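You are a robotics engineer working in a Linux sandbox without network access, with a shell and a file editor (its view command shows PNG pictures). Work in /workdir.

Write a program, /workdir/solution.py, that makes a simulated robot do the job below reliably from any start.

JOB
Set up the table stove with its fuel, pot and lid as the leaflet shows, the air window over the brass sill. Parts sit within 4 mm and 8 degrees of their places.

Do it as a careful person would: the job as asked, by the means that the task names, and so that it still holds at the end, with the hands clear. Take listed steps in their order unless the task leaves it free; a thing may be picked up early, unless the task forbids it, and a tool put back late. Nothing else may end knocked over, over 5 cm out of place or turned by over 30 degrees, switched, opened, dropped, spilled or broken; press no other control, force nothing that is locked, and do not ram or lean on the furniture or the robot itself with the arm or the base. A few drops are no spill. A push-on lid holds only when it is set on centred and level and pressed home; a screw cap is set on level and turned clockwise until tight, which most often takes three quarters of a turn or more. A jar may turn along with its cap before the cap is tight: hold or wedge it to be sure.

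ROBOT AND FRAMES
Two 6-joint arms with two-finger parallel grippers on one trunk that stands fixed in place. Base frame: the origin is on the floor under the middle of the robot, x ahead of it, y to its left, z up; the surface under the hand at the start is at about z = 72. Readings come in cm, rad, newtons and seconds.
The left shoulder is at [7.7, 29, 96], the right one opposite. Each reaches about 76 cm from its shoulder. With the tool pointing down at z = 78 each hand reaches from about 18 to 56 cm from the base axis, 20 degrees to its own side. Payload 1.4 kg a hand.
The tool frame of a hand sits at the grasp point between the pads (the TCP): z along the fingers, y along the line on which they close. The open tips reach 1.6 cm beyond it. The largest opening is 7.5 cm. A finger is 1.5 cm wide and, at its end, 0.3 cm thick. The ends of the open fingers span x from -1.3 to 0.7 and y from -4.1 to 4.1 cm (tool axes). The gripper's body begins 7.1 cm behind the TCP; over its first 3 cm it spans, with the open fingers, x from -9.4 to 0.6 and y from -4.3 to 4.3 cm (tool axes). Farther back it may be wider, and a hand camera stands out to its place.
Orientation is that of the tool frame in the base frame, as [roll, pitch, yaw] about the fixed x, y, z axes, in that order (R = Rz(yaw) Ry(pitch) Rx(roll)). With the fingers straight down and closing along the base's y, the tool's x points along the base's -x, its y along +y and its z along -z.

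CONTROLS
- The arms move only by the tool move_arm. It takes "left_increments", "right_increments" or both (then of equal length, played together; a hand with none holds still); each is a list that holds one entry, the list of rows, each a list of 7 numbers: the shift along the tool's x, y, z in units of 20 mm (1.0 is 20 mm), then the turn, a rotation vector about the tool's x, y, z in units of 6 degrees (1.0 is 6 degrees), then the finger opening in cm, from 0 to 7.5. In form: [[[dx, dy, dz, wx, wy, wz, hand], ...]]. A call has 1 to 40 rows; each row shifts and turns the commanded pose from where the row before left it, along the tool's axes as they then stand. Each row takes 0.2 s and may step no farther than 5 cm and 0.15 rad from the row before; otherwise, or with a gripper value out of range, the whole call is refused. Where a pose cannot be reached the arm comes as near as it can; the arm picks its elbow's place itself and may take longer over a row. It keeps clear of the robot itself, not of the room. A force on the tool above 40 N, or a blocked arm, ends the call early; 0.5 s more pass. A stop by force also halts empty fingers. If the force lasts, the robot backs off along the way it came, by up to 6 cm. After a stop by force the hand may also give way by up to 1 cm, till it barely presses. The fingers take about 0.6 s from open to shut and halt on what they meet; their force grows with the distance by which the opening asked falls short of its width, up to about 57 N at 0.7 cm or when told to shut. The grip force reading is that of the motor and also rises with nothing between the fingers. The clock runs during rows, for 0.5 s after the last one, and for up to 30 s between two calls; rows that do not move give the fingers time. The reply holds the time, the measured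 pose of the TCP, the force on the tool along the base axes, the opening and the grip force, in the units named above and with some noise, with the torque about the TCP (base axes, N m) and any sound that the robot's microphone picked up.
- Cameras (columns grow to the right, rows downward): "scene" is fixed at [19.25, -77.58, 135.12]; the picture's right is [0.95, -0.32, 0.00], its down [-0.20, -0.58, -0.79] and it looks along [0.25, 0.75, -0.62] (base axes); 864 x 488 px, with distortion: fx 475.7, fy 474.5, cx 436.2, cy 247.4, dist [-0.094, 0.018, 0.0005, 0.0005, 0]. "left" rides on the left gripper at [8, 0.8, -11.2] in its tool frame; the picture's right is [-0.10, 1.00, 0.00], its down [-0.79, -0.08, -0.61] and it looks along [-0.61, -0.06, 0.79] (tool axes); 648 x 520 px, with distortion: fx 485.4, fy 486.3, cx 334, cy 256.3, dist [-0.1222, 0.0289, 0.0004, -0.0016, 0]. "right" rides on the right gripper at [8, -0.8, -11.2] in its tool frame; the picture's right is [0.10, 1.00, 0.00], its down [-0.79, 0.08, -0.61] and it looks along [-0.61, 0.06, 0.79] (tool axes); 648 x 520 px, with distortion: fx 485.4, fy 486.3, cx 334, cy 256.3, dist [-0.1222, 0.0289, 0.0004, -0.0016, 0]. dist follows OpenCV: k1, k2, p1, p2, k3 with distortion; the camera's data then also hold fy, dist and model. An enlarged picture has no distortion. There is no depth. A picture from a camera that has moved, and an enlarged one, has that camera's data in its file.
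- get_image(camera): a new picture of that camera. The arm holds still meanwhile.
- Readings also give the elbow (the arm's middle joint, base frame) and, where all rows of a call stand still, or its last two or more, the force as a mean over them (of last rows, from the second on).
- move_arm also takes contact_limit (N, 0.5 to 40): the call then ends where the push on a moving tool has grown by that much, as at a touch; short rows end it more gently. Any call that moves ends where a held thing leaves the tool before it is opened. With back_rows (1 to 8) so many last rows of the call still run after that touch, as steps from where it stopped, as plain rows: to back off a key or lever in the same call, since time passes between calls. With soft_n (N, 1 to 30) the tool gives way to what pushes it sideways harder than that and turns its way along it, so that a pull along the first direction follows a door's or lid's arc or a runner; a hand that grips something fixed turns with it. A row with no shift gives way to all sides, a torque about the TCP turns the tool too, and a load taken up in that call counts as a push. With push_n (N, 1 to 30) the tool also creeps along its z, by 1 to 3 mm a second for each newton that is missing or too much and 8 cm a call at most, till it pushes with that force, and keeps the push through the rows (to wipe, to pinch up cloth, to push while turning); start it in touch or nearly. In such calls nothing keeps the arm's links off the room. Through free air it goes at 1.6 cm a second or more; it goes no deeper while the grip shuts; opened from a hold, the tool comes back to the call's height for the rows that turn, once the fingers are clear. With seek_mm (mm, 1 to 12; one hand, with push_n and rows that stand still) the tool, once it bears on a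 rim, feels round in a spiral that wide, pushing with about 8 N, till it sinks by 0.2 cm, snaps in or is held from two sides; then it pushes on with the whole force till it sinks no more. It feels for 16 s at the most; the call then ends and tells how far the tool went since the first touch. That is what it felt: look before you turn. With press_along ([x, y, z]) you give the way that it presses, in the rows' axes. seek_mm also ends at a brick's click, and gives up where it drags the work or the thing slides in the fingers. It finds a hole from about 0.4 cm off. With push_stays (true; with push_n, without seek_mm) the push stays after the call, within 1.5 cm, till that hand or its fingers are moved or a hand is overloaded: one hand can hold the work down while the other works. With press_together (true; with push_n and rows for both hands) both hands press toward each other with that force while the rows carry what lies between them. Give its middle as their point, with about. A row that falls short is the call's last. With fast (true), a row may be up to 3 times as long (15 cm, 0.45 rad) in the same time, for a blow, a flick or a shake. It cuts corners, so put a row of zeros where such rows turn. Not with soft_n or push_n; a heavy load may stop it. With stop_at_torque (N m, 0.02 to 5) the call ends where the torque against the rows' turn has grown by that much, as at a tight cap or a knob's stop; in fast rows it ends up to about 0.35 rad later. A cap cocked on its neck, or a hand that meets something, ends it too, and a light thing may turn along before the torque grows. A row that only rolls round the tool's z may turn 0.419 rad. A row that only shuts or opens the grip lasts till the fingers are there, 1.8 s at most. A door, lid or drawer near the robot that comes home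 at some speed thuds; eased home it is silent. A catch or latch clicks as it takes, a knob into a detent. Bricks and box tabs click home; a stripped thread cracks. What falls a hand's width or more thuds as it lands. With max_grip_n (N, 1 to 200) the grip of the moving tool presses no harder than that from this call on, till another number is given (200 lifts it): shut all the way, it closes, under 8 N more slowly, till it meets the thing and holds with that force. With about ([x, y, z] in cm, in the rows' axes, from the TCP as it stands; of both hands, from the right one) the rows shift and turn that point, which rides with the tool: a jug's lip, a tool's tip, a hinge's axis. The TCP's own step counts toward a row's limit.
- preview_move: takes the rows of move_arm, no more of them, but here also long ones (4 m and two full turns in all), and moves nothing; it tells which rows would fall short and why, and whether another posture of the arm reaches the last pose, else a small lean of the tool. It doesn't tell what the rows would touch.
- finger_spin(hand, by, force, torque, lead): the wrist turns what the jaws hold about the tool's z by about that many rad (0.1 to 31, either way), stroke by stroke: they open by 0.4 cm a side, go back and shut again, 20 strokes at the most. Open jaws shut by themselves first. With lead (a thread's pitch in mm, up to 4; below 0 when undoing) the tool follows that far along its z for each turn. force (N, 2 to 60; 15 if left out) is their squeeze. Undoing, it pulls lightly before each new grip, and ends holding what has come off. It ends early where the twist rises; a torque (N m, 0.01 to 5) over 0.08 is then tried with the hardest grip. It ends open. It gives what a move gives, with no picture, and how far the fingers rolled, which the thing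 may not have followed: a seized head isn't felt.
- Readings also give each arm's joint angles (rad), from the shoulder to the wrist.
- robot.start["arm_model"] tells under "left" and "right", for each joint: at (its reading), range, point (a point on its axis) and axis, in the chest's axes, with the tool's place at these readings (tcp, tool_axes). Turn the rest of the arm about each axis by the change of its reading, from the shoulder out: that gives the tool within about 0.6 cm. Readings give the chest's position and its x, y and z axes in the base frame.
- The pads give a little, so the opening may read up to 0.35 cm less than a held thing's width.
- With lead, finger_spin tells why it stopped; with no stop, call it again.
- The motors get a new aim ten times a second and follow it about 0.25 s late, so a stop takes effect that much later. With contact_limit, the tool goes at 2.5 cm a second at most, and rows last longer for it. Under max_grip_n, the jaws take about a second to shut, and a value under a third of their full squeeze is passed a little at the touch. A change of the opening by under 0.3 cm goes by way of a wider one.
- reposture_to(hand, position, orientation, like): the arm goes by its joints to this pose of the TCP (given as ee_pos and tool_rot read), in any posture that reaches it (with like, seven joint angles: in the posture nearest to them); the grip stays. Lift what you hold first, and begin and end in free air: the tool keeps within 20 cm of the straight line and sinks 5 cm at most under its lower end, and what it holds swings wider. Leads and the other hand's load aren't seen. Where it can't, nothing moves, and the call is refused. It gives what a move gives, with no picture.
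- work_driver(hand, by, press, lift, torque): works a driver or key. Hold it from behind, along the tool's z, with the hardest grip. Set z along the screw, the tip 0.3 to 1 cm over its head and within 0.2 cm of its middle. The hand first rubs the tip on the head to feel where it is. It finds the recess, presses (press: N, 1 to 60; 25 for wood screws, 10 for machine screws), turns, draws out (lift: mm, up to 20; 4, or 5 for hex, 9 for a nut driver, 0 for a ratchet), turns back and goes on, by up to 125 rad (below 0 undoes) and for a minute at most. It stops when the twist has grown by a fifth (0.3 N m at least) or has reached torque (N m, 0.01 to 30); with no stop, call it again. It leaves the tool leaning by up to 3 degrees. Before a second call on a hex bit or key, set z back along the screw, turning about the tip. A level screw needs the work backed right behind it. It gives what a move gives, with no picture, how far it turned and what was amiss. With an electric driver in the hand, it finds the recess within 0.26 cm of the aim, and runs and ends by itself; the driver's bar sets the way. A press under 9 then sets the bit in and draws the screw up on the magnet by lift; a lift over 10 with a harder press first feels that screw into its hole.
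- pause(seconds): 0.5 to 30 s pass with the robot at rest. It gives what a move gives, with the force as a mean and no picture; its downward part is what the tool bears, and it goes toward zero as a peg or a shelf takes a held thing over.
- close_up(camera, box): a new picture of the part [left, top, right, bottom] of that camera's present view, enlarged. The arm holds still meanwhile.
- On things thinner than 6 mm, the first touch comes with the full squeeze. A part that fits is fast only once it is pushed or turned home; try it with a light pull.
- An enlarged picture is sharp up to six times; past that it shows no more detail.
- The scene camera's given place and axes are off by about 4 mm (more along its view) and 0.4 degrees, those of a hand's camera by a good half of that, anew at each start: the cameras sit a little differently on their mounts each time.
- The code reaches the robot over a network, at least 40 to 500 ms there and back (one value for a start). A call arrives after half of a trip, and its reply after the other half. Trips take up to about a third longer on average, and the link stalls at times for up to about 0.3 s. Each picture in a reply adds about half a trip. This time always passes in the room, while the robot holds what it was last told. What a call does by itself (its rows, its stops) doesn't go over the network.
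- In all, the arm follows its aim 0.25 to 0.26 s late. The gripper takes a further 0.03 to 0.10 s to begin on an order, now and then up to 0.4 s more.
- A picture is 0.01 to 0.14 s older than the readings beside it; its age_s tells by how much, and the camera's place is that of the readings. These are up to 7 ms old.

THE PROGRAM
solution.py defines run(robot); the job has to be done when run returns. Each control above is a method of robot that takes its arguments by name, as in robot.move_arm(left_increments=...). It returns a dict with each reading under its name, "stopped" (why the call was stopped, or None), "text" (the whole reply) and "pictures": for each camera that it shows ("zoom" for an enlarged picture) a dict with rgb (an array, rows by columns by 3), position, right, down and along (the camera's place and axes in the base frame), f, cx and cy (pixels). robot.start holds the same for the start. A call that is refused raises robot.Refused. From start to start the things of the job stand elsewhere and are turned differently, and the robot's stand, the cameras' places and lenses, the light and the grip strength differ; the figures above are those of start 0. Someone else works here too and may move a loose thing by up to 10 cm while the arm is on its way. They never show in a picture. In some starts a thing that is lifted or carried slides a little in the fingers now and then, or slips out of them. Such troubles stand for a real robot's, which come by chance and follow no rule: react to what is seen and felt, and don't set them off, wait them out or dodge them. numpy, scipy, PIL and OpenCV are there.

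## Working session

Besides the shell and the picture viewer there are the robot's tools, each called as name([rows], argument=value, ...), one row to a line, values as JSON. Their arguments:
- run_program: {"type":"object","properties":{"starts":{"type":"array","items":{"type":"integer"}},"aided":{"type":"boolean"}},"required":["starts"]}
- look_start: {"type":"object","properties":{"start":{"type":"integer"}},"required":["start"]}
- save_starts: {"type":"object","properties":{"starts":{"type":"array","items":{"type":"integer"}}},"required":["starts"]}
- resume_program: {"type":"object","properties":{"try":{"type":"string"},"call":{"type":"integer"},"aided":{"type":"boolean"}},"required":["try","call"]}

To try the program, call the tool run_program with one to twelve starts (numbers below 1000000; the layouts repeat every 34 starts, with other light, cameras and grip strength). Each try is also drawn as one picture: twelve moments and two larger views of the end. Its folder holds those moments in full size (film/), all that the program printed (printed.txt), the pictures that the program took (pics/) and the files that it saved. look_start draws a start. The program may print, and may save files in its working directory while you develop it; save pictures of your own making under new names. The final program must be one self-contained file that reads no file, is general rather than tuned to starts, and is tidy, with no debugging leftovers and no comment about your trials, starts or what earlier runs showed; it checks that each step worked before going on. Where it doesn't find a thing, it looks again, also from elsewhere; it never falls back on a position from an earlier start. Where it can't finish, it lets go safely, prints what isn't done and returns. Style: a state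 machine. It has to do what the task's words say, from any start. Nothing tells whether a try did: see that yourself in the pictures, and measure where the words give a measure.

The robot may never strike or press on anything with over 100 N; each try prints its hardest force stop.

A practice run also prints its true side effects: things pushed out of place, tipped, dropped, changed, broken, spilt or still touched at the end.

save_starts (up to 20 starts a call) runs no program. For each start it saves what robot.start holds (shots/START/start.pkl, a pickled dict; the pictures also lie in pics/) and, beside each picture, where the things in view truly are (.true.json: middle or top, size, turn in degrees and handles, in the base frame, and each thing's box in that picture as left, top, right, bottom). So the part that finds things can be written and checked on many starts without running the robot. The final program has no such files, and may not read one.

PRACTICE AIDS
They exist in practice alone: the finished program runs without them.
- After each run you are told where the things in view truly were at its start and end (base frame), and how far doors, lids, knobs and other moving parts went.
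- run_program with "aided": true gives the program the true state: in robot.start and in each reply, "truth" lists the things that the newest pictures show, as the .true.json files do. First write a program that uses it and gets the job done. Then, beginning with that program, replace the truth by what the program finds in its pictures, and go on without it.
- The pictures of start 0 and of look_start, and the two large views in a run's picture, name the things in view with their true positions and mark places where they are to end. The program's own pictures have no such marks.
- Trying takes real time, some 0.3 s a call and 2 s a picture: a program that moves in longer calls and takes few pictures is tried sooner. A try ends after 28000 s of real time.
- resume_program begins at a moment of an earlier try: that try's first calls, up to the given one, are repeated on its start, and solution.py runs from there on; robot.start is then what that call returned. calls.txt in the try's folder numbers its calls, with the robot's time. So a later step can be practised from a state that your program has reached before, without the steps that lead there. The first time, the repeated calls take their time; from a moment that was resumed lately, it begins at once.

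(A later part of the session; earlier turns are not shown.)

```bash
cd /workdir; ls; ls dev dev/src dev/old; wc -l dev/src/*; ps aux | grep python | head; cat dev/build.sh
```

```text
dev
pics
runs
shots
solution.py
start0
dev:
ana1.py
ana2.py
ana3.py
ana4.py
analib.py
build.sh
c0.py
cam0.pkl
cam3.pkl
cam6.pkl
col.pkl
dims_new.json
dump_017_start13_253.pkl
dump_017_start2_217.pkl
dump_017_start2_252.pkl
dump_017_start2_273.pkl
ed.py
explore2.py
explore3.py
explore4.py
explore5.py
explore_body.py
f0.py
f1.py
f2.py
fallen
flib.py
geo.py
geofit.py
geolib.py
k0.py
lib.py
m.png
m2.png
old
plot.py
replay.py
simple.py
src
summ.py
t_band.py
t_calls.py
t_cand.py
t_collect.py
t_collect2.py
t_crop.py
t_dbg.py
t_dump.py
t_f0.py
t_f1.py
t_f2.py
t_f3.py
t_f4.py
t_f5.py
t_f6.py
t_fplan.py
t_front.py
t_guard.py
t_guard2.py
t_guard3.py
t_guard4.py
t_held.py
t_kin.py
t_miss.py
t_miss2.py
t_over.py
t_plan.py
t_scene.py
t_side.py
t_slips.py
t_stress.py
t_tracks.py
tail.py
tail_drop.py
tail_guard.py
tail_weigh.py

dev/old:
a_kin.py
b_shape.py
c_view.py
d_arm.py
src_017
src_019
src_020pre

dev/src:
0_head.py
a_kin.py
b_shape.py
c_view.py
d_arm.py
e_parts.py
f_belief.py
g_eyes.py
h_plan.py
i_hands.py
j_job.py
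    18 dev/src/0_head.py
   181 dev/src/a_kin.py
   198 dev/src/b_shape.py
   176 dev/src/c_view.py
   173 dev/src/d_arm.py
   144 dev/src/e_parts.py
   175 dev/src/f_belief.py
   385 dev/src/g_eyes.py
   336 dev/src/h_plan.py
   100 dev/src/i_hands.py
   421 dev/src/j_job.py
  2307 total
agent     8550  0.0  0.0   4320  2684 ?        S    10:15   0:00 grep python
#!/bin/bash
cd /workdir
cat dev/src/*.py > solution.py
if [ "$1" != "final" ]; then cat dev/tail.py $1 >> solution.py; fi
python -c "import ast;ast.parse(open('/workdir/solution.py').read())"
```

```bash
cd /workdir; cp -r dev/src dev/old/src_021post; cat dev/src/0_head.py dev/src/a_kin.py dev/src/b_shape.py
```

```text
"""Sets up the table stove as its leaflet shows: pan, cup, tablet, stove, trivet, pot and lid.

The parts are found by fitting their edges to the pictures. A Kalman filter keeps their poses, and
with them the errors of the arms and cameras. For each part a state machine finds it, plans a grip,
carries it over its seat, lines it up under the eye of the other hand, lowers it and checks it.
Lengths are in cm, angles in rad.
"""
import itertools
from contextlib import suppress
from dataclasses import dataclass
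from enum import Enum, auto
from functools import cached_property

import cv2
import numpy as np
from scipy.spatial import ConvexHull
from scipy.spatial.transform import Rotation

# --------------------------------------------------------------------------------------
# Poses (4 x 4 matrices, cm and rad)
# --------------------------------------------------------------------------------------

X, Y, Z = np.eye(3)
DEG = np.pi / 180


def pose(rot=None, pos=(0, 0, 0)):
    out = np.eye(4)
    if rot is not None:
        out[:3, :3] = rot
    out[:3, 3] = pos
    return out


def turn(vector):
    return cv2.Rodrigues(np.asarray(vector, float))[0]


def turn_vector(rot):
    return Rotation.from_matrix(rot).as_rotvec()


def turn_between(first, second):
    """The least turn from one direction to another."""
    axis = np.cross(first, second)
    return turn(unit(axis) * np.arctan2(length(axis), first @ second))


def shift(vector):
    return pose(None, vector)


def upright(x, y, z, yaw):
    return pose(turn(Z * yaw), (x, y, z))


def inverse(frame):
    return np.linalg.inv(frame)


def apply(frame, points):
    return np.asarray(points) @ frame[:3, :3].T + frame[:3, 3]


def nudge(step):
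    return pose(turn(step[3:]), step[:3])


def difference(first, second):
    """The shift and turn from one pose to another, in the axes of the first."""
    rel = inverse(first) @ second
    return np.r_[rel[:3, 3], turn_vector(rel[:3, :3])]


def adjoint(frame):
    """Carries a small shift and turn out of the axes of this pose into those of its parent."""
    rot = frame[:3, :3]
    return np.block([[rot, np.cross(frame[:3, 3], rot.T).T], [np.zeros((3, 3)), rot]])


def yaw_of(frame):
    return np.arctan2(frame[1, 0] - frame[0, 1], frame[0, 0] + frame[1, 1])


def lean_of(frame):
    return np.arccos(np.clip(frame[2, 2], -1, 1))


def nearest_turn(frames, frame):
    return max(frames, key=lambda other: (other[:3, :3] * frame[:3, :3]).sum())


def wrap(angle, period=2 * np.pi):
    return (angle + period / 2) % period - period / 2


def unit(vectors):
    return vectors / (np.linalg.norm(vectors, axis=-1, keepdims=True) + 1e-12)


def length(vectors):
    return np.linalg.norm(vectors, axis=-1)


def ring(radius, height, count=16):
    angles = 2 * np.pi * np.arange(count) / count
    return np.c_[radius * np.cos(angles), radius * np.sin(angles), np.full(count, height)]


def grid(xs, ys, zs):
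    return np.array(list(itertools.product(xs, ys, zs)), float)


def spread(sideways, upward, lean, yaw):
    """The covariance of a pose with these standard deviations."""
    return np.diag(np.array([sideways, sideways, upward, lean, lean, yaw]) ** 2)


# --------------------------------------------------------------------------------------
# Arm kinematics. Joints: base yaw, shoulder, elbow, wrist pitch, wrist swing, roll
# --------------------------------------------------------------------------------------

SHOULDER_OUT, UPPER_ARM, FOREARM, WRIST_DROP = 2.0, 26.4, np.array([24.5, 6.0]), 7.4
TCP_FROM_WRIST = np.array([4.4, 0.0, 16.63])
TOOL_DOWN = np.diag([-1.0, 1.0, -1.0])
JOINT_SLOTS = [0, 1, 3, 4, 5, 6]


class Kinematics:
    def __init__(self, model, chest):
        self.origin = np.array([*model["point"][0][:2], model["point"][1][2]]) + np.round(chest, 1)
        self.sign = np.sign(model["axis"][0][2])
        self.limits = np.array(model["range"])[JOINT_SLOTS]

    def frames(self, q):
        """Points on the six joint axes, their directions, and the tool's pose."""
        base = turn(Z * self.sign * q[0])
        shoulder = self.origin + base @ X * SHOULDER_OUT
        elbow = shoulder + base @ turn(Y * q[1]) @ Z * UPPER_ARM
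        knuckle = elbow + base @ turn(Y * (q[1] + q[2] - np.pi / 2)) @ [FOREARM[0], 0, FOREARM[1]]
        pitched = base @ turn(Y * (q[1] + q[2] + q[3] - np.pi))
        wrist = knuckle - pitched @ Z * WRIST_DROP
        swung = pitched @ turn(-X * self.sign * (q[4] - np.pi / 2))
        rot = swung @ turn(-Z * self.sign * q[5]) @ TOOL_DOWN
        points = np.array([self.origin, shoulder, elbow, knuckle, wrist, wrist])
        axes = np.array([Z * self.sign, base @ Y, base @ Y, base @ Y,
                         -self.sign * pitched @ X, -self.sign * swung @ Z])
        return points, axes, pose(rot, wrist + rot @ TCP_FROM_WRIST)

    def forward(self, q):
        return self.frames(q)[2]

    def jacobian(self, q):
        """Shift of the TCP and turn of the tool (base axes) for each joint."""
        points, axes, tool = self.frames(q)
        return np.vstack([np.cross(axes, tool[:3, 3] - points).T, axes.T])

    def screws(self, q):
        """The same for the point that rides with the tool and now lies at the base frame's origin."""
        points, axes, _ = self.frames(q)
        return np.vstack([np.cross(points, axes).T, axes.T])

    def solve(self, tools):
        """Joint angles for one tool pose or a stack of them; NaN where out of reach."""
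        rot = tools[..., :3, :3] @ TOOL_DOWN
        wrist = tools[..., :3, 3] - tools[..., :3, :3] @ TCP_FROM_WRIST - self.origin
        yaw = np.arctan2(wrist[..., 1], wrist[..., 0])
        cos, sin = np.cos(yaw)[..., None], np.sin(yaw)[..., None]
        outward = cos * rot[..., 0, :] + sin * rot[..., 1, :]
        sideways = cos * rot[..., 1, :] - sin * rot[..., 0, :]
        pitch = np.arctan2(outward[..., 2], rot[..., 2, 2])
        swing = -np.arcsin(np.clip(sideways[..., 2], -1, 1))
        roll = np.arctan2(sideways[..., 0], sideways[..., 1])
        out = length(wrist[..., :2]) - SHOULDER_OUT + WRIST_DROP * np.sin(pitch)
        up = wrist[..., 2] + WRIST_DROP * np.cos(pitch)
        forearm = length(FOREARM)
        with np.errstate(invalid="ignore"):
            bend = np.arccos((out ** 2 + up ** 2 - UPPER_ARM ** 2 - forearm ** 2) / (2 * UPPER_ARM * forearm))
        shoulder = np.arctan2(out, up) - np.arctan2(forearm * np.sin(bend), UPPER_ARM + forearm * np.cos(bend))
        elbow = bend + np.arctan2(FOREARM[1], FOREARM[0])
        return np.stack([self.sign * yaw, shoulder, elbow, pitch + np.pi - shoulder - elbow,
                         np.pi / 2 - self.sign * swing, -self.sign * roll], axis=-1)

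    def margin(self, q):
        """How far (rad) the joints stay from their ends and the elbow from being straight."""
        low = self.limits[:, 0].copy()
        low[2] = 0.52
        room = np.minimum(q - low, self.limits[:, 1] - q).min(axis=-1)
        return np.where(np.isnan(room), -1.0, room)

    def strain(self, q):
        """A cost that grows toward the ends of the joints' ranges, and is infinite at them."""
        margin = self.margin(q)
        return np.where(margin > 0.08, 4 * np.exp(-margin / 0.2) + 0.3 * (q[..., 4] - np.pi / 2) ** 2, np.inf)


def tool_pose(point, heading, tilt, bank=0.0):
    """The tool with its camera behind `heading` and its fingers leaning that way by `tilt`."""
    return pose(turn(Z * heading) @ turn(X * bank) @ turn(-Y * tilt) @ TOOL_DOWN, point)


# --------------------------------------------------------------------------------------
# Solids and the edges they show to a camera
# --------------------------------------------------------------------------------------

EDGE_SPACING = 0.35
SIDE_NORMALS = ring(1, 0)
ROOF_NORMALS = np.vstack([ring(np.cos(angle), np.sin(angle)) for angle in (30 * DEG, 60 * DEG)] + [Z])


class Convex:
    """A convex solid, given by its corners; its edges are rounded by `radius`."""

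    def __init__(self, corners, radius=0.0):
        self.corners, self.radius = np.asarray(corners, float), radius
        self.planes = np.unique(np.round(ConvexHull(self.corners).equations, 6) + 0.0, axis=0)

    def distance(self, points):
        return (points @ self.planes[:, :3].T + self.planes[:, 3]).max(axis=-1)

    def hides(self, eye, points, grow=0.0):
        start = self.planes[:, :3] @ eye + self.planes[:, 3] - grow
        slope = (points - eye) @ self.planes[:, :3].T
        crossing = -start / np.where(np.abs(slope) < 1e-9, 1e-9, slope)
        enter = np.where(slope <= -1e-9, crossing, 0).max(axis=1)
        leave = np.where(slope > -1e-9, crossing, 1).min(axis=1)
        return np.maximum(enter, 0) < np.minimum(leave, 1)

    def edges(self):
        """Rows of point, the two face normals, the rounding, and whether it shows as a crease."""
        on_plane = np.abs(self.corners @ self.planes[:, :3].T + self.planes[:, 3]) < 1e-4
        rows = []
        for i, j in itertools.combinations(range(len(self.planes)), 2):
            ends = self.corners[on_plane[:, i] & on_plane[:, j]]
            if len(ends) == 2:
                count = max(1, int(round(length(ends[1] - ends[0]) / EDGE_SPACING)))
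                rows += [np.r_[ends[0] + (ends[1] - ends[0]) * (k + 0.5) / count,
                               self.planes[i, :3], self.planes[j, :3], self.radius, 1] for k in range(count)]
        return np.array(rows)

    def outline(self, eye):
        return np.zeros((0, 3)), np.zeros((0, 3)), np.zeros((0, 3))


def solid(corners, quarter=0, radius=0.0):
    return Convex(np.array(corners, float) @ np.round(turn(Z * quarter * np.pi / 2)).T, radius)


def block(xs, ys, zs, quarter=0, radius=0.0):
    return solid(grid(xs, ys, zs), quarter, radius)


class Lathe:
    """A solid of revolution; the profile runs counter-clockwise in (radius, height)."""

    def __init__(self, profile, smooth=()):
        self.profile, self.smooth = np.array(profile, float), smooth
        self.steps = np.roll(self.profile, -1, axis=0) - self.profile
        self.normals = unit(np.c_[self.steps[:, 1], -self.steps[:, 0]])

    def distance(self, points):
        flat = np.stack([length(points[..., :2]), points[..., 2]], axis=-1)[..., None, :]
        rel = flat - self.profile
        along = np.clip((rel * self.steps).sum(-1) / (self.steps ** 2).sum(-1), 0, 1)
        gap = length(rel - along[..., None] * self.steps).min(axis=-1)
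        rise = np.where(self.steps[:, 1] == 0, 1e-12, self.steps[:, 1])
        level = rel[..., 1] / rise
        crossings = ((level >= 0) & (level < 1) & (level * self.steps[:, 0] > rel[..., 0])).sum(axis=-1)
        return np.where(crossings % 2 == 1, -gap, gap)

    def hides(self, eye, points, grow=0.0):
        ray, hidden = points - eye, np.zeros(len(points), bool)
        for (radius, height), (out, up) in zip(self.profile, self.steps):
            if abs(up) < 1e-6:
                t = (height - eye[2]) / (ray[:, 2] + 1e-12)
                reached = length(eye[:2] + t[:, None] * ray[:, :2])
                hidden |= (t > 0) & (t < 1) & (np.abs(reached - radius - out / 2) < abs(out) / 2 + grow)
                continue
            start, rate = radius + out / up * (eye[2] - height), out / up * ray[:, 2]
            a = (ray[:, :2] ** 2).sum(1) - rate ** 2 + 1e-12
            b = ray[:, :2] @ eye[:2] - start * rate
            square = b * b - a * (eye[:2] @ eye[:2] - start ** 2)
            for sign in (-1, 1):
                t = (-b + sign * np.sqrt(np.maximum(square, 0))) / a
                level = (eye[2] + t * ray[:, 2] - height) / up
                hidden |= (square > 0) & (t > 0) & (t < 1) & (level >= 0) & (level <= 1)
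        return hidden

    def edges(self):
        rows = []
        for i, (radius, height) in enumerate(self.profile):
            if radius > 0:
                count = int(np.clip(2 * np.pi * radius / EDGE_SPACING * 1.3, 16, 110))
                angle = 2 * np.pi * (np.arange(count) + 0.5) / count
                radial = np.c_[np.cos(angle), np.sin(angle), 0 * angle]
                sides = [radial * out + Z * up for out, up in self.normals[[i - 1, i]]]
                rows.append(np.c_[radial * radius + Z * height, sides[0], sides[1],
                                  np.zeros(count), np.full(count, i not in self.smooth)])
        return np.vstack(rows)

    def outline(self, eye):
        """Points, directions and outward normals where the round walls turn away from the eye."""
        rows = []
        for (radius, height), step, (out, up) in zip(self.profile, self.steps, self.normals):
            cos = (out * radius + up * (height - eye[2])) / (out * length(eye[:2]) + 1e-9)
            if out < 0.2 or abs(cos) >= 1:
                continue
            count = max(1, int(round(length(step) / EDGE_SPACING * 1.3)))
            for sign in (-1, 1):
                angle = np.arctan2(eye[1], eye[0]) + sign * np.arccos(cos)
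                radial = np.array([np.cos(angle), np.sin(angle), 0])
                direction = radial * step[0] + Z * step[1]
                rows += [np.r_[radial * radius + Z * height + direction * (k + 0.5) / count,
                               unit(direction), radial * out + Z * up] for k in range(count)]
        rows = np.array(rows).reshape(-1, 9)
        return rows[:, :3], rows[:, 3:6], rows[:, 6:]


class Shape:
    """A union of solids, standing on z = 0."""

    def __init__(self, solids):
        self.solids = solids
        rows = []
        for piece in solids:
            row = piece.edges()
            others = [other for other in solids if other is not piece]
            if others:
                # Where solids meet, an edge is buried, flush, or turned into an inside corner.
                first, second = row[:, 3:6], row[:, 6:9]
                cos = (first * second).sum(1)[:, None]
                past = unit(first - cos * second), unit(second - cos * first)
                filled = [np.min([other.distance(row[:, :3] + 0.02 * way) for other in others], axis=0) < 0
                          for way in (first + second, 0.5 * first - past[1], 0.5 * second - past[0],
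                                      past[0] - 0.1 * second, past[1] - 0.1 * first)]
                corner = filled[0] & (filled[1] != filled[2])
                row[corner, 9] = 0
                row[corner & filled[1], 3:6] *= -1
                row[corner & filled[2], 6:9] *= -1
                row = row[corner | ~np.any(filled, axis=0)]
            rows.append(row)
        self.rows = np.vstack(rows)
        self.points = self.rows[:, :3]
        self.height = self.points[:, 2].max()
        self.radius = length(self.points[:, :2]).max()
        self.middle = (self.points.min(axis=0) + self.points.max(axis=0)) / 2
        self.half_size = self.points.max(axis=0) - self.middle
        self.extent = length(self.points - self.middle).max()

    def distance(self, points):
        """How far the points lie outside; for those well away, a lower bound."""
        gap = length(np.maximum(np.abs(points - self.middle) - self.half_size, 0))
        near = gap < 5
        if near.any():
            exact = np.min([piece.distance(points[near]) for piece in self.solids], axis=0)
            gap[near] = np.where(gap[near] > 0, np.maximum(gap[near], exact), exact)
        return gap

    def roof(self, frame, points, grow=0.0):
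        """How far the points must rise to leave the hull of the shape at `frame`, grown by `grow`."""
        own, heading = apply(frame, self.points), turn(Z * yaw_of(frame))
        sides, roofs = ((own @ normals).max(axis=0) + np.expand_dims(grow, -1) - points @ normals
                        for normals in (heading @ SIDE_NORMALS.T, heading @ ROOF_NORMALS.T))
        return np.where(sides.min(axis=-1) > 0, (roofs / ROOF_NORMALS[:, 2]).min(axis=-1), 0)

    def hides(self, eye, points, grow=0.0):
        hidden = passes_through(eye, points, self.middle[None], self.extent + grow)
        if hidden.any():
            hidden[hidden] = np.any([piece.hides(eye, points[hidden], grow) for piece in self.solids], axis=0)
        return hidden

    def edges_from(self, eye):
        """Points and directions of the edges that the eye can see."""
        first, second = self.rows[:, 3:6], self.rows[:, 6:9]
        sight = unit(eye - self.points)
        facing = (first * sight).sum(1)[:, None], (second * sight).sum(1)[:, None]
        contour = facing[0] * facing[1] < 0
        outward = unit(np.where(contour, first * np.abs(facing[1]) + second * np.abs(facing[0]), first + second))
        probe = self.points + 0.02 * unit(first + second)
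        point = self.points + self.rows[:, 9:10] * (outward - first - second)
        keep = contour[:, 0] | (self.rows[:, 10] > 0) & (facing[0][:, 0] > 0)
        found = [(point[keep], unit(np.cross(first, second))[keep], probe[keep])]
        for piece in self.solids:
            point, direction, outward = piece.outline(eye)
            found.append((point, direction, point + 0.02 * outward))
        point, direction, probe = (np.concatenate(column) for column in zip(*found))
        seen = ~self.hides(eye, probe + 0.02 * unit(eye - probe))
        return point[seen], direction[seen]


def passes_through(eye, points, centres, radii):
    """Whether the line from the eye to each point meets one of these balls."""
    rays, centres = points - eye, centres - eye
    squared = (rays ** 2).sum(1)[:, None]
    along = rays @ centres.T
    share = np.clip(along / squared, 0, 1)
    return ((centres ** 2).sum(1) - 2 * share * along + share ** 2 * squared < radii ** 2).any(axis=1)
```

```bash
cd /workdir; cat dev/src/c_view.py dev/src/d_arm.py
```

```text
# --------------------------------------------------------------------------------------
# Pictures, and the fit of a shape's edges to one
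# --------------------------------------------------------------------------------------

DIRECTIONS = 8
HALF_CONTRAST = 0.03


def camera_pose(picture):
    axes = np.array([picture["right"], picture["down"], picture["along"]]).T
    return pose(Rotation.from_matrix(axes).as_matrix(), picture["position"])


class View:
    """A picture without its lens distortion."""

    def __init__(self, picture):
        rgb = np.ascontiguousarray(picture["rgb"])
        self.f, self.centre = picture["f"], np.array([picture["cx"], picture["cy"]])
        self.valid = np.ones(rgb.shape[:2], np.uint8)
        if picture.get("dist") is not None:
            border = 24
            lens = np.array([[self.f, 0, self.centre[0]], [0, picture["fy"], self.centre[1]], [0, 0, 1]])
            self.centre = self.centre + border
            ideal = np.array([[self.f, 0, self.centre[0]], [0, self.f, self.centre[1]], [0, 0, 1]])
            size = (rgb.shape[1] + 2 * border, rgb.shape[0] + 2 * border)
            maps = cv2.initUndistortRectifyMap(lens, np.array(picture["dist"], float), None, ideal, size, cv2.CV_32FC1)
            rgb = cv2.remap(rgb, *maps, cv2.INTER_CUBIC, borderMode=cv2.BORDER_REPLICATE)
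            self.valid = cv2.remap(self.valid, *maps, cv2.INTER_NEAREST)
        self.valid = cv2.erode(self.valid, np.ones((5, 5), np.uint8), borderValue=0) > 0
        self.tone = cv2.GaussianBlur(np.log(rgb.astype(np.float32) + 25), (0, 0), 0.7)
        self.told = camera_pose(picture)

    def project(self, spots):
        return spots[..., :2] / np.maximum(spots[..., 2:], 0.5) * self.f + self.centre

    def indices(self, spots):
        """Rows and columns of these points in the camera's axes. The picture's rim is never valid."""
        pixels = np.clip(self.project(spots) + 0.5, 0, np.array(self.valid.shape[::-1]) - 1).astype(int)
        return pixels[..., 1], pixels[..., 0]

    def shows(self, spots):
        return self.valid[self.indices(spots)] & (spots[..., 2] > 1)

    @cached_property
    def edge_maps(self):
        """For ever coarser cells: whether an edge of each direction passes nearby, less the clutter around."""
        dx, dy = cv2.Sobel(self.tone, -1, 1, 0, scale=1 / 8), cv2.Sobel(self.tone, -1, 0, 1, scale=1 / 8)
        cos, sin = (dx * dx - dy * dy).sum(-1), 2 * (dx * dy).sum(-1)
        power = np.hypot(cos, sin) + 1e-9
        strength = self.valid * power / (power + HALF_CONTRAST ** 2)
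        angles = np.arange(DIRECTIONS, dtype=np.float32) * np.float32(2 * np.pi / DIRECTIONS)
        agreement = (cos / power)[..., None] * np.cos(angles) + (sin / power)[..., None] * np.sin(angles)
        layer = np.clip(2.2 * agreement - 1, 0, 1) * strength[..., None]
        maps = []
        for _ in range(6):
            layer = cv2.dilate(layer, np.ones((3, 3)) if not maps else np.ones((2, 2)))
            near = cv2.GaussianBlur(layer, (0, 0), 0.9)
            maps.append(near - 0.6 * cv2.blur(near, (11, 11)))
            layer = np.ascontiguousarray(np.pad(layer, ((0, 1), (0, 1), (0, 0)), "edge")[1::2, 1::2])
        return maps

    def contrast(self, pixels, normals, reach):
        """How fast the colour changes along each normal, at whole pixels out to `reach` both ways."""
        steps = np.arange(-reach - 1, reach + 2)[None, :, None] * normals[:, None, :]
        along = normals[:, ::-1] * [1.5, -1.5]
        profile = 0
        for side in (-1, 0, 1):
            spots = ((pixels + side * along)[:, None, :] + steps).astype(np.float32)
            profile = profile + cv2.remap(self.tone, spots[..., 0], spots[..., 1], cv2.INTER_LINEAR,
                                          borderMode=cv2.BORDER_REPLICATE) / 3
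        return length(profile[:, 2:] - profile[:, :-2]) / 2


def image_edges(view, relative, points, directions):
    """Pixels and normals of edge points, and how a small move of the shape shifts them along the normals."""
    spots, along = apply(relative, points), directions @ relative[:3, :3].T
    pixels = view.project(spots)
    normals = unit((view.project(spots + 0.01 * along) - pixels)[:, ::-1] * [1, -1])
    depth = np.maximum(spots[:, 2:], 0.5)
    push = np.c_[normals, -(normals * spots[:, :2]).sum(1) / depth[:, 0]] * view.f / depth @ relative[:3, :3]
    return pixels, normals, np.c_[push, np.cross(points, push)]


def contrast_peaks(contrast, most=6):
    """Offsets (pixels) and weights of the strongest edges along each normal."""
    left, middle, right = contrast[:, :-2], contrast[:, 1:-1], contrast[:, 2:]
    strength = np.where((middle > left) & (middle >= right), middle ** 2, 0)
    offset = np.arange(middle.shape[1]) - (middle.shape[1] - 1) / 2
    offset = offset + np.clip(0.5 * (left - right) / (left - 2 * middle + right - 1e-9), -0.5, 0.5)
    best = np.argsort(-strength, axis=1)[:, :most]
    strength = np.take_along_axis(strength, best, 1)
    return np.take_along_axis(offset, best, 1), strength / (strength + HALF_CONTRAST ** 2)


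@dataclass
class Match:
    """A shape's pose in a camera's axes, and what the picture says for it."""
    pose: np.ndarray
    score: float = 0.0
    share: float = 0.0
    weight: np.ndarray = None
    pull: np.ndarray = None


class EdgeFit:
    """Fits a shape to a view. `hidden` tells which points in the camera's axes other things cover.

    With a `box`, only the edges inside it count.
    """

    FEWEST_POINTS = 14

    def __init__(self, view, shape, hidden, box=None):
        self.view, self.shape, self.hidden, self.box = view, shape, hidden, box

    def visible(self, relative):
        points, directions = self.shape.edges_from(inverse(relative)[:3, 3])
        spots = apply(relative, points)
        seen = self.view.shows(spots)
        if self.box:
            seen &= np.all((points > self.box[0]) & (points < self.box[1]), axis=1)
        seen[seen] = ~self.hidden(spots[seen])
        return points[seen], directions[seen], seen.mean() if seen.any() else 0.0

    def match(self, start, doubt):
        """The best pose near `start`, which has the covariance `doubt`."""
        points, directions, share = self.visible(start)
        if len(points) < self.FEWEST_POINTS:
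            return Match(start, share=share)
        pick = np.linspace(0, len(points) - 1, min(len(points), 150)).astype(int)
        result = Match(self.search(start, doubt, points[pick], directions[pick]))
        for widths in ((2.0, 1.6, 1.3, 1.0), (1.3, 1.0, 1.0, 1.0)):
            result = self.refine(result.pose, start, np.linalg.inv(doubt), widths)
        return result

    def search(self, start, doubt, points, directions):
        """Lets a swarm of poses climb from the coarse edge maps to the fine ones."""
        random, root = np.random.default_rng(0), np.linalg.cholesky(doubt)
        _, normals, slopes = image_edges(self.view, start, points, directions)
        bins = np.round(np.arctan2(normals[:, 1], normals[:, 0]) * DIRECTIONS / np.pi).astype(int) % DIRECTIONS
        effect = root.T @ slopes.T @ slopes @ root / len(points)
        coarsest = int(np.clip(np.log2(np.sqrt(np.trace(effect)) / 2 + 1e-9), 0, len(self.view.edge_maps) - 1))
        swarm, scatter = np.zeros((1, 6)), 1.3 * np.eye(6)
        for level in (coarsest, *range(coarsest, -1, -1), 0):
            count = 1500 if len(swarm) == 1 else 600
            young = swarm[random.integers(len(swarm), size=count)] + random.normal(size=(count, 6)) @ scatter.T
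            swarm = np.vstack([swarm, young])
            steps = swarm @ root.T
            turns = start[:3, :3] @ Rotation.from_rotvec(steps[:, 3:]).as_matrix()
            rows, columns = self.view.indices(points @ turns.transpose(0, 2, 1) + apply(start, steps[:, :3])[:, None])
            scores = self.view.edge_maps[level][rows >> level, columns >> level, bins].mean(axis=1)
            swarm = swarm[np.argsort(0.002 * (swarm ** 2).sum(1) - scores)[:25]]
            scatter = np.linalg.cholesky(np.linalg.inv(np.eye(6) + effect / (0.6 * 2 ** level) ** 2))
        return start @ nudge(root @ swarm[0])

    def refine(self, relative, start, firmness, widths):
        """Draws the edge points to the nearby peaks of contrast."""
        points, directions, share = self.visible(relative)
        if len(points) < self.FEWEST_POINTS:
            return Match(relative, share=share)
        pixels, normals, slopes = image_edges(self.view, relative, points, directions)
        blur = np.maximum(0.9, 0.025 * self.view.f / apply(relative, points)[:, 2:])
        reach = int(4 + 5 * np.median(blur))
        offsets, weights = contrast_peaks(self.view.contrast(pixels, normals, reach))
        home, step = difference(relative, start), np.zeros(6)
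        for width in widths:
            votes = weights * np.exp(-0.5 * ((offsets - slopes @ step[:, None]) / (width * blur)) ** 2)
            votes /= (votes.sum(1, keepdims=True) + 0.1) * (width * blur) ** 2 * max(1, len(points) / 60)
            weight, pull = slopes.T @ (slopes * votes.sum(1, keepdims=True)), slopes.T @ (votes * offsets).sum(1)
            step = np.linalg.solve(weight + firmness, pull + firmness @ home)
        hits = (weights * np.exp(-0.5 * ((offsets - slopes @ step[:, None]) / (1.3 * blur)) ** 2)).max(axis=1)
        chance = np.minimum(1, weights.sum(1) * 1.3 * blur[:, 0] * np.sqrt(2 * np.pi) / (2 * reach - 1))
        return Match(relative @ nudge(step), (hits - 0.5 * chance).mean(), share, weight, pull - weight @ step)


# --------------------------------------------------------------------------------------
# The robot's body, as solids for what it hides and as balls for what it may touch
# --------------------------------------------------------------------------------------

OPEN = 7.5
FINGER = np.array([(1.6, 0.45, -0.8, 0.27), (-1.45, 0.7, -2.95, 0.6), (-5.2, 0.7, -5.4, 2.17),
                   (-6.4, 0.7, -7.0, 2.7)])  # cross-sections: z, near x, far x, thickness
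FINGER_TIPS = np.array([(x, 0, FINGER[0, 0]) for x in FINGER[0, 1:3]])
PALM = Shape([block((-9.4, 1.0), (-6, 6), (-10, -6.4))])
TRUNK = [(Shape([block((-8, 15.5), (-43, 43), (79.6, 85.2))]), np.eye(4)),
         *((Shape([Lathe([(0, 0), (3.8, 0), (3.8, 17), (0, 17)])]), shift((7.7, y, 85))) for y in (-29, 29))]
GUARDED = np.array([(x, side * y, z, radius) for side in (-1, 1) for x, y, z, radius in (
    (-0.2, 3, 0.8, 2.0), (-1.7, 3.5, -3.9, 4.0), (-8.2, 4.9, -5.5, 2.4), (-7.8, 4.7, -9, 2.6), (-4.5, 0, -13, 3.6),
    (8.5, 0.5, -11.9, 2.5))])  # balls round the hand, which the robot keeps off its trunk


def finger_solids(width, sections=FINGER):
    return [Convex([(x, side * (width / 2 + y), z) for z, near, far, thickness in pair
                    for x in (near, far) for y in (0, thickness)])
            for side in (-1, 1) for pair in zip(sections, sections[1:])]


def finger_outline(width):
    """The fingers with only those edges that stand out against the background."""
    shape = Shape(finger_solids(width, FINGER[:3]))
    shape.rows = shape.rows[shape.points[:, 2] > FINGER[2, 0] + 0.2] * np.r_[np.ones(10), 0]
    shape.points = shape.rows[:, :3]
    return shape


def hand_balls(width):
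    """Rows of centre and radius, in the tool's axes."""
    balls = []
    for z in (1.4, 0.6, -0.4, -1.5, -2.8, -4.2, -5.8):
        near, far, thickness = (np.interp(-z, -FINGER[:, 0], column) for column in FINGER.T[1:])
        balls += [(x, side * (width + thickness) / 2, z, thickness / 2)
                  for x in np.linspace(far + thickness / 2, near - thickness / 2, 4) for side in (-1, 1)]
    balls += [(x, y, -8.3, 2) for x in (-8, -4.4, -0.8) for y in (-4, -1.3, 1.3, 4)]
    balls += [(-4.4, 0, z, 3.6) for z in (-12, -15)] + [(x, 0, -12.5, 1.3) for x in (0.5, 3, 5.5)]
    return np.array(balls + [(8.5, 0, -11.9, 2.7)])


def moved(frame, balls):
    return np.c_[apply(frame, balls[:, :3]), balls[:, 3]]


def link_balls(kin, q):
    points = kin.frames(q)[0]
    centres = np.vstack([np.linspace(points[i], points[i + 1], count) for i, count in ((1, 7), (2, 7), (3, 3))])
    return np.c_[centres, np.full(len(centres), 5.0)]


# --------------------------------------------------------------------------------------
# One arm: moves in joint space, with the friction and the load's sag led ahead
# --------------------------------------------------------------------------------------

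STIFFNESS = np.array([80.0, 80.0, 80.0, 10.0, 10.0, 10.0])
DEAD_BAND = np.array([0.007, 0.026, 0.019, 0.021, 0.019, 0.015])
SCATTER = np.diag(np.array([0.003, 0.006, 0.006, 0.007, 0.006, 0.005]) ** 2)
WIND_UP = np.array([0.45, 0.05, 0.05, 0.045, 0.13, 0.09])


class Interrupted(Exception):
    """A move did not go as it was told."""


class Arm:
    """Its angles `q` are those of the joint readings, which differ from the true ones by a few degrees."""

    def __init__(self, robot, side):
        self.robot, self.side = robot, side
        self.kin = Kinematics(robot.start["arm_model"][side], robot.start["chest position"])
        self.friction, self.doubt = np.ones(6), None
        self.opening, self.weight, self.weight_at = OPEN, 0.0, np.zeros(3)
        self.command, self.aim = self.motor_angles(robot.start), None
        self.read(robot.start)

    def motor_angles(self, reply):
        """The joint readings, sharpened by the finer reading of the TCP."""
        q = np.array(reply[self.side + "_joint angles"])[JOINT_SLOTS]
        tool, lever = self.kin.forward(q), self.kin.jacobian(q)[:3]
        gain = lever.T @ np.linalg.inv(lever @ lever.T + np.eye(3) * (0.012 / 0.0006) ** 2)
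        return q + gain @ (reply[self.side + "_ee_pos"] - tool[:3, 3])

    def band(self, q):
        """How far each joint trails its command. The shoulder's friction grows with its load."""
        reach = length(self.kin.frames(q)[0][4, :2] - self.kin.origin[:2])
        return DEAD_BAND * self.friction * np.r_[1, reach / 40, np.ones(4)]

    def read(self, reply):
        self.motors = self.motor_angles(reply)
        self.q = self.motors - WIND_UP * np.clip(self.command - self.motors, -1.5 * DEAD_BAND, 1.5 * DEAD_BAND)
        self.width = reply[self.side + "_width"]

    def rest(self, q):
        """The command under which the joints at q bear their load and no friction."""
        jacobian, lever = self.kin.jacobian(q), self.kin.forward(q)[:3, :3] @ self.weight_at
        return q + self.weight * np.r_[Z, np.cross(lever, Z)] @ jacobian / 100 / STIFFNESS

    def send(self, commands, **options):
        rows, aim, self.aim = [], self.kin.forward(self.command), None
        for command in commands:
            goal = self.kin.forward(command)
            step = difference(aim, goal)
            for left in range(int(max(length(step[:3]) / 4.5, length(step[3:]) / 0.14)) + 1, 0, -1):
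                step = difference(aim, goal) / left
                aim = aim @ nudge(step)
                rows.append([*(step[:3] / 2), *(step[3:] / (6 * DEG)), self.opening])
        for first in range(0, len(rows), 40):
            reply = self.robot.move_arm(**{self.side + "_increments": [rows[first:first + 40]]}, **options)
            trouble = reply["stopped"] or next((reply[key] for key in reply if "out of reach" in key), None)
            self.command = self.motor_angles(reply) if trouble else commands[-1]
            self.read(reply)
            if trouble:
                self.set_doubt(np.diag(self.band(self.q) ** 2))
                raise Interrupted(trouble)

    def set_doubt(self, scatter):
        """Rows only add to the commanded pose, so an error in it stays with all later ones."""
        self.doubt = self.kin.screws(self.q) @ scatter @ self.kin.screws(self.q).T

    def learn(self, miss):
        """Takes the miss of a move through free air as a hint of where the motors really aim."""
        screws = self.kin.screws(self.q)
        doubt = np.linalg.solve(screws, np.linalg.solve(screws, self.doubt).T)
        gain = doubt @ np.linalg.inv(doubt + SCATTER)
        self.command = self.command + gain @ miss
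        self.set_doubt(doubt - gain @ doubt + SCATTER / 50)

    def follow(self, path, relax=True):
        """Runs the joints through `path`, one entry a row, each led by its dead band."""
        at, way, commands = self.q if self.aim is None else self.aim, np.zeros(6), []
        for q in path:
            moves = np.abs(q - at) > np.where(way * (q - at) > 0, 0, 0.002)
            at, way = np.where(moves, q, at), np.where(moves, np.sign(q - at), way)
            commands.append(self.rest(at) + way * self.band(at))
        self.send(commands + commands[-1:] * 2 + [self.rest(at)] * relax)
        self.aim = None if relax else at

    def travel(self, path, speed):
        """Follows a path through free air at `speed` cm a row, easing in and out."""
        path = np.vstack([self.q, path])
        points = np.array([self.kin.forward(q)[:3, 3] for q in path])
        rows = np.maximum(length(np.diff(points, axis=0)) / speed, np.abs(np.diff(path, axis=0)).max(1) * 30 / speed)
        marks = np.r_[0, np.cumsum(rows + 1e-6)]
        times = np.linspace(0, 1, int(1.3 * marks[-1]) + 4)[1:]
        times = marks[-1] * (times - 0.8 * np.sin(2 * np.pi * times) / (2 * np.pi))
        self.follow(np.array([np.interp(times, marks, column) for column in path.T]).T)
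        miss = difference(self.kin.forward(self.q), self.kin.forward(path[-1]))
        if length(miss[:3]) > 3.0 or length(miss[3:]) > 10 * DEG:
            raise Interrupted(f"the {self.side} arm is held up")
        if marks[-1] > 2.5:
            self.learn(np.clip(self.q - path[-1], -2 * DEAD_BAND, 2 * DEAD_BAND))

    def relax(self):
        self.send([self.rest(self.q)])

    def grip(self, opening, force=200):
        self.opening = float(np.clip(opening, 0, OPEN))
        self.send([self.command] * 4, max_grip_n=force)

    def tune(self):
        """Rocks the joints in free air, to learn their dead bands and where the motors really aim."""
        centre, swing = self.rest(self.q), 2 * self.band(self.q)
        self.send([centre + swing * share for share in (-0.5, -1, -1, 0, 0.4, 0.6, 0.8, 1, 1, 1)])
        high = self.motors
        self.send([centre - swing * share for share in (0, 0.4, 0.6, 0.8, 1, 1, 1)])
        self.friction = np.clip(self.friction * (1.75 - 0.75 * (high - self.motors) / swing), 0.6, 1.5)
        self.command = self.rest((high + self.motors) / 2) - swing
        self.set_doubt(2 * SCATTER)
        self.relax()
```

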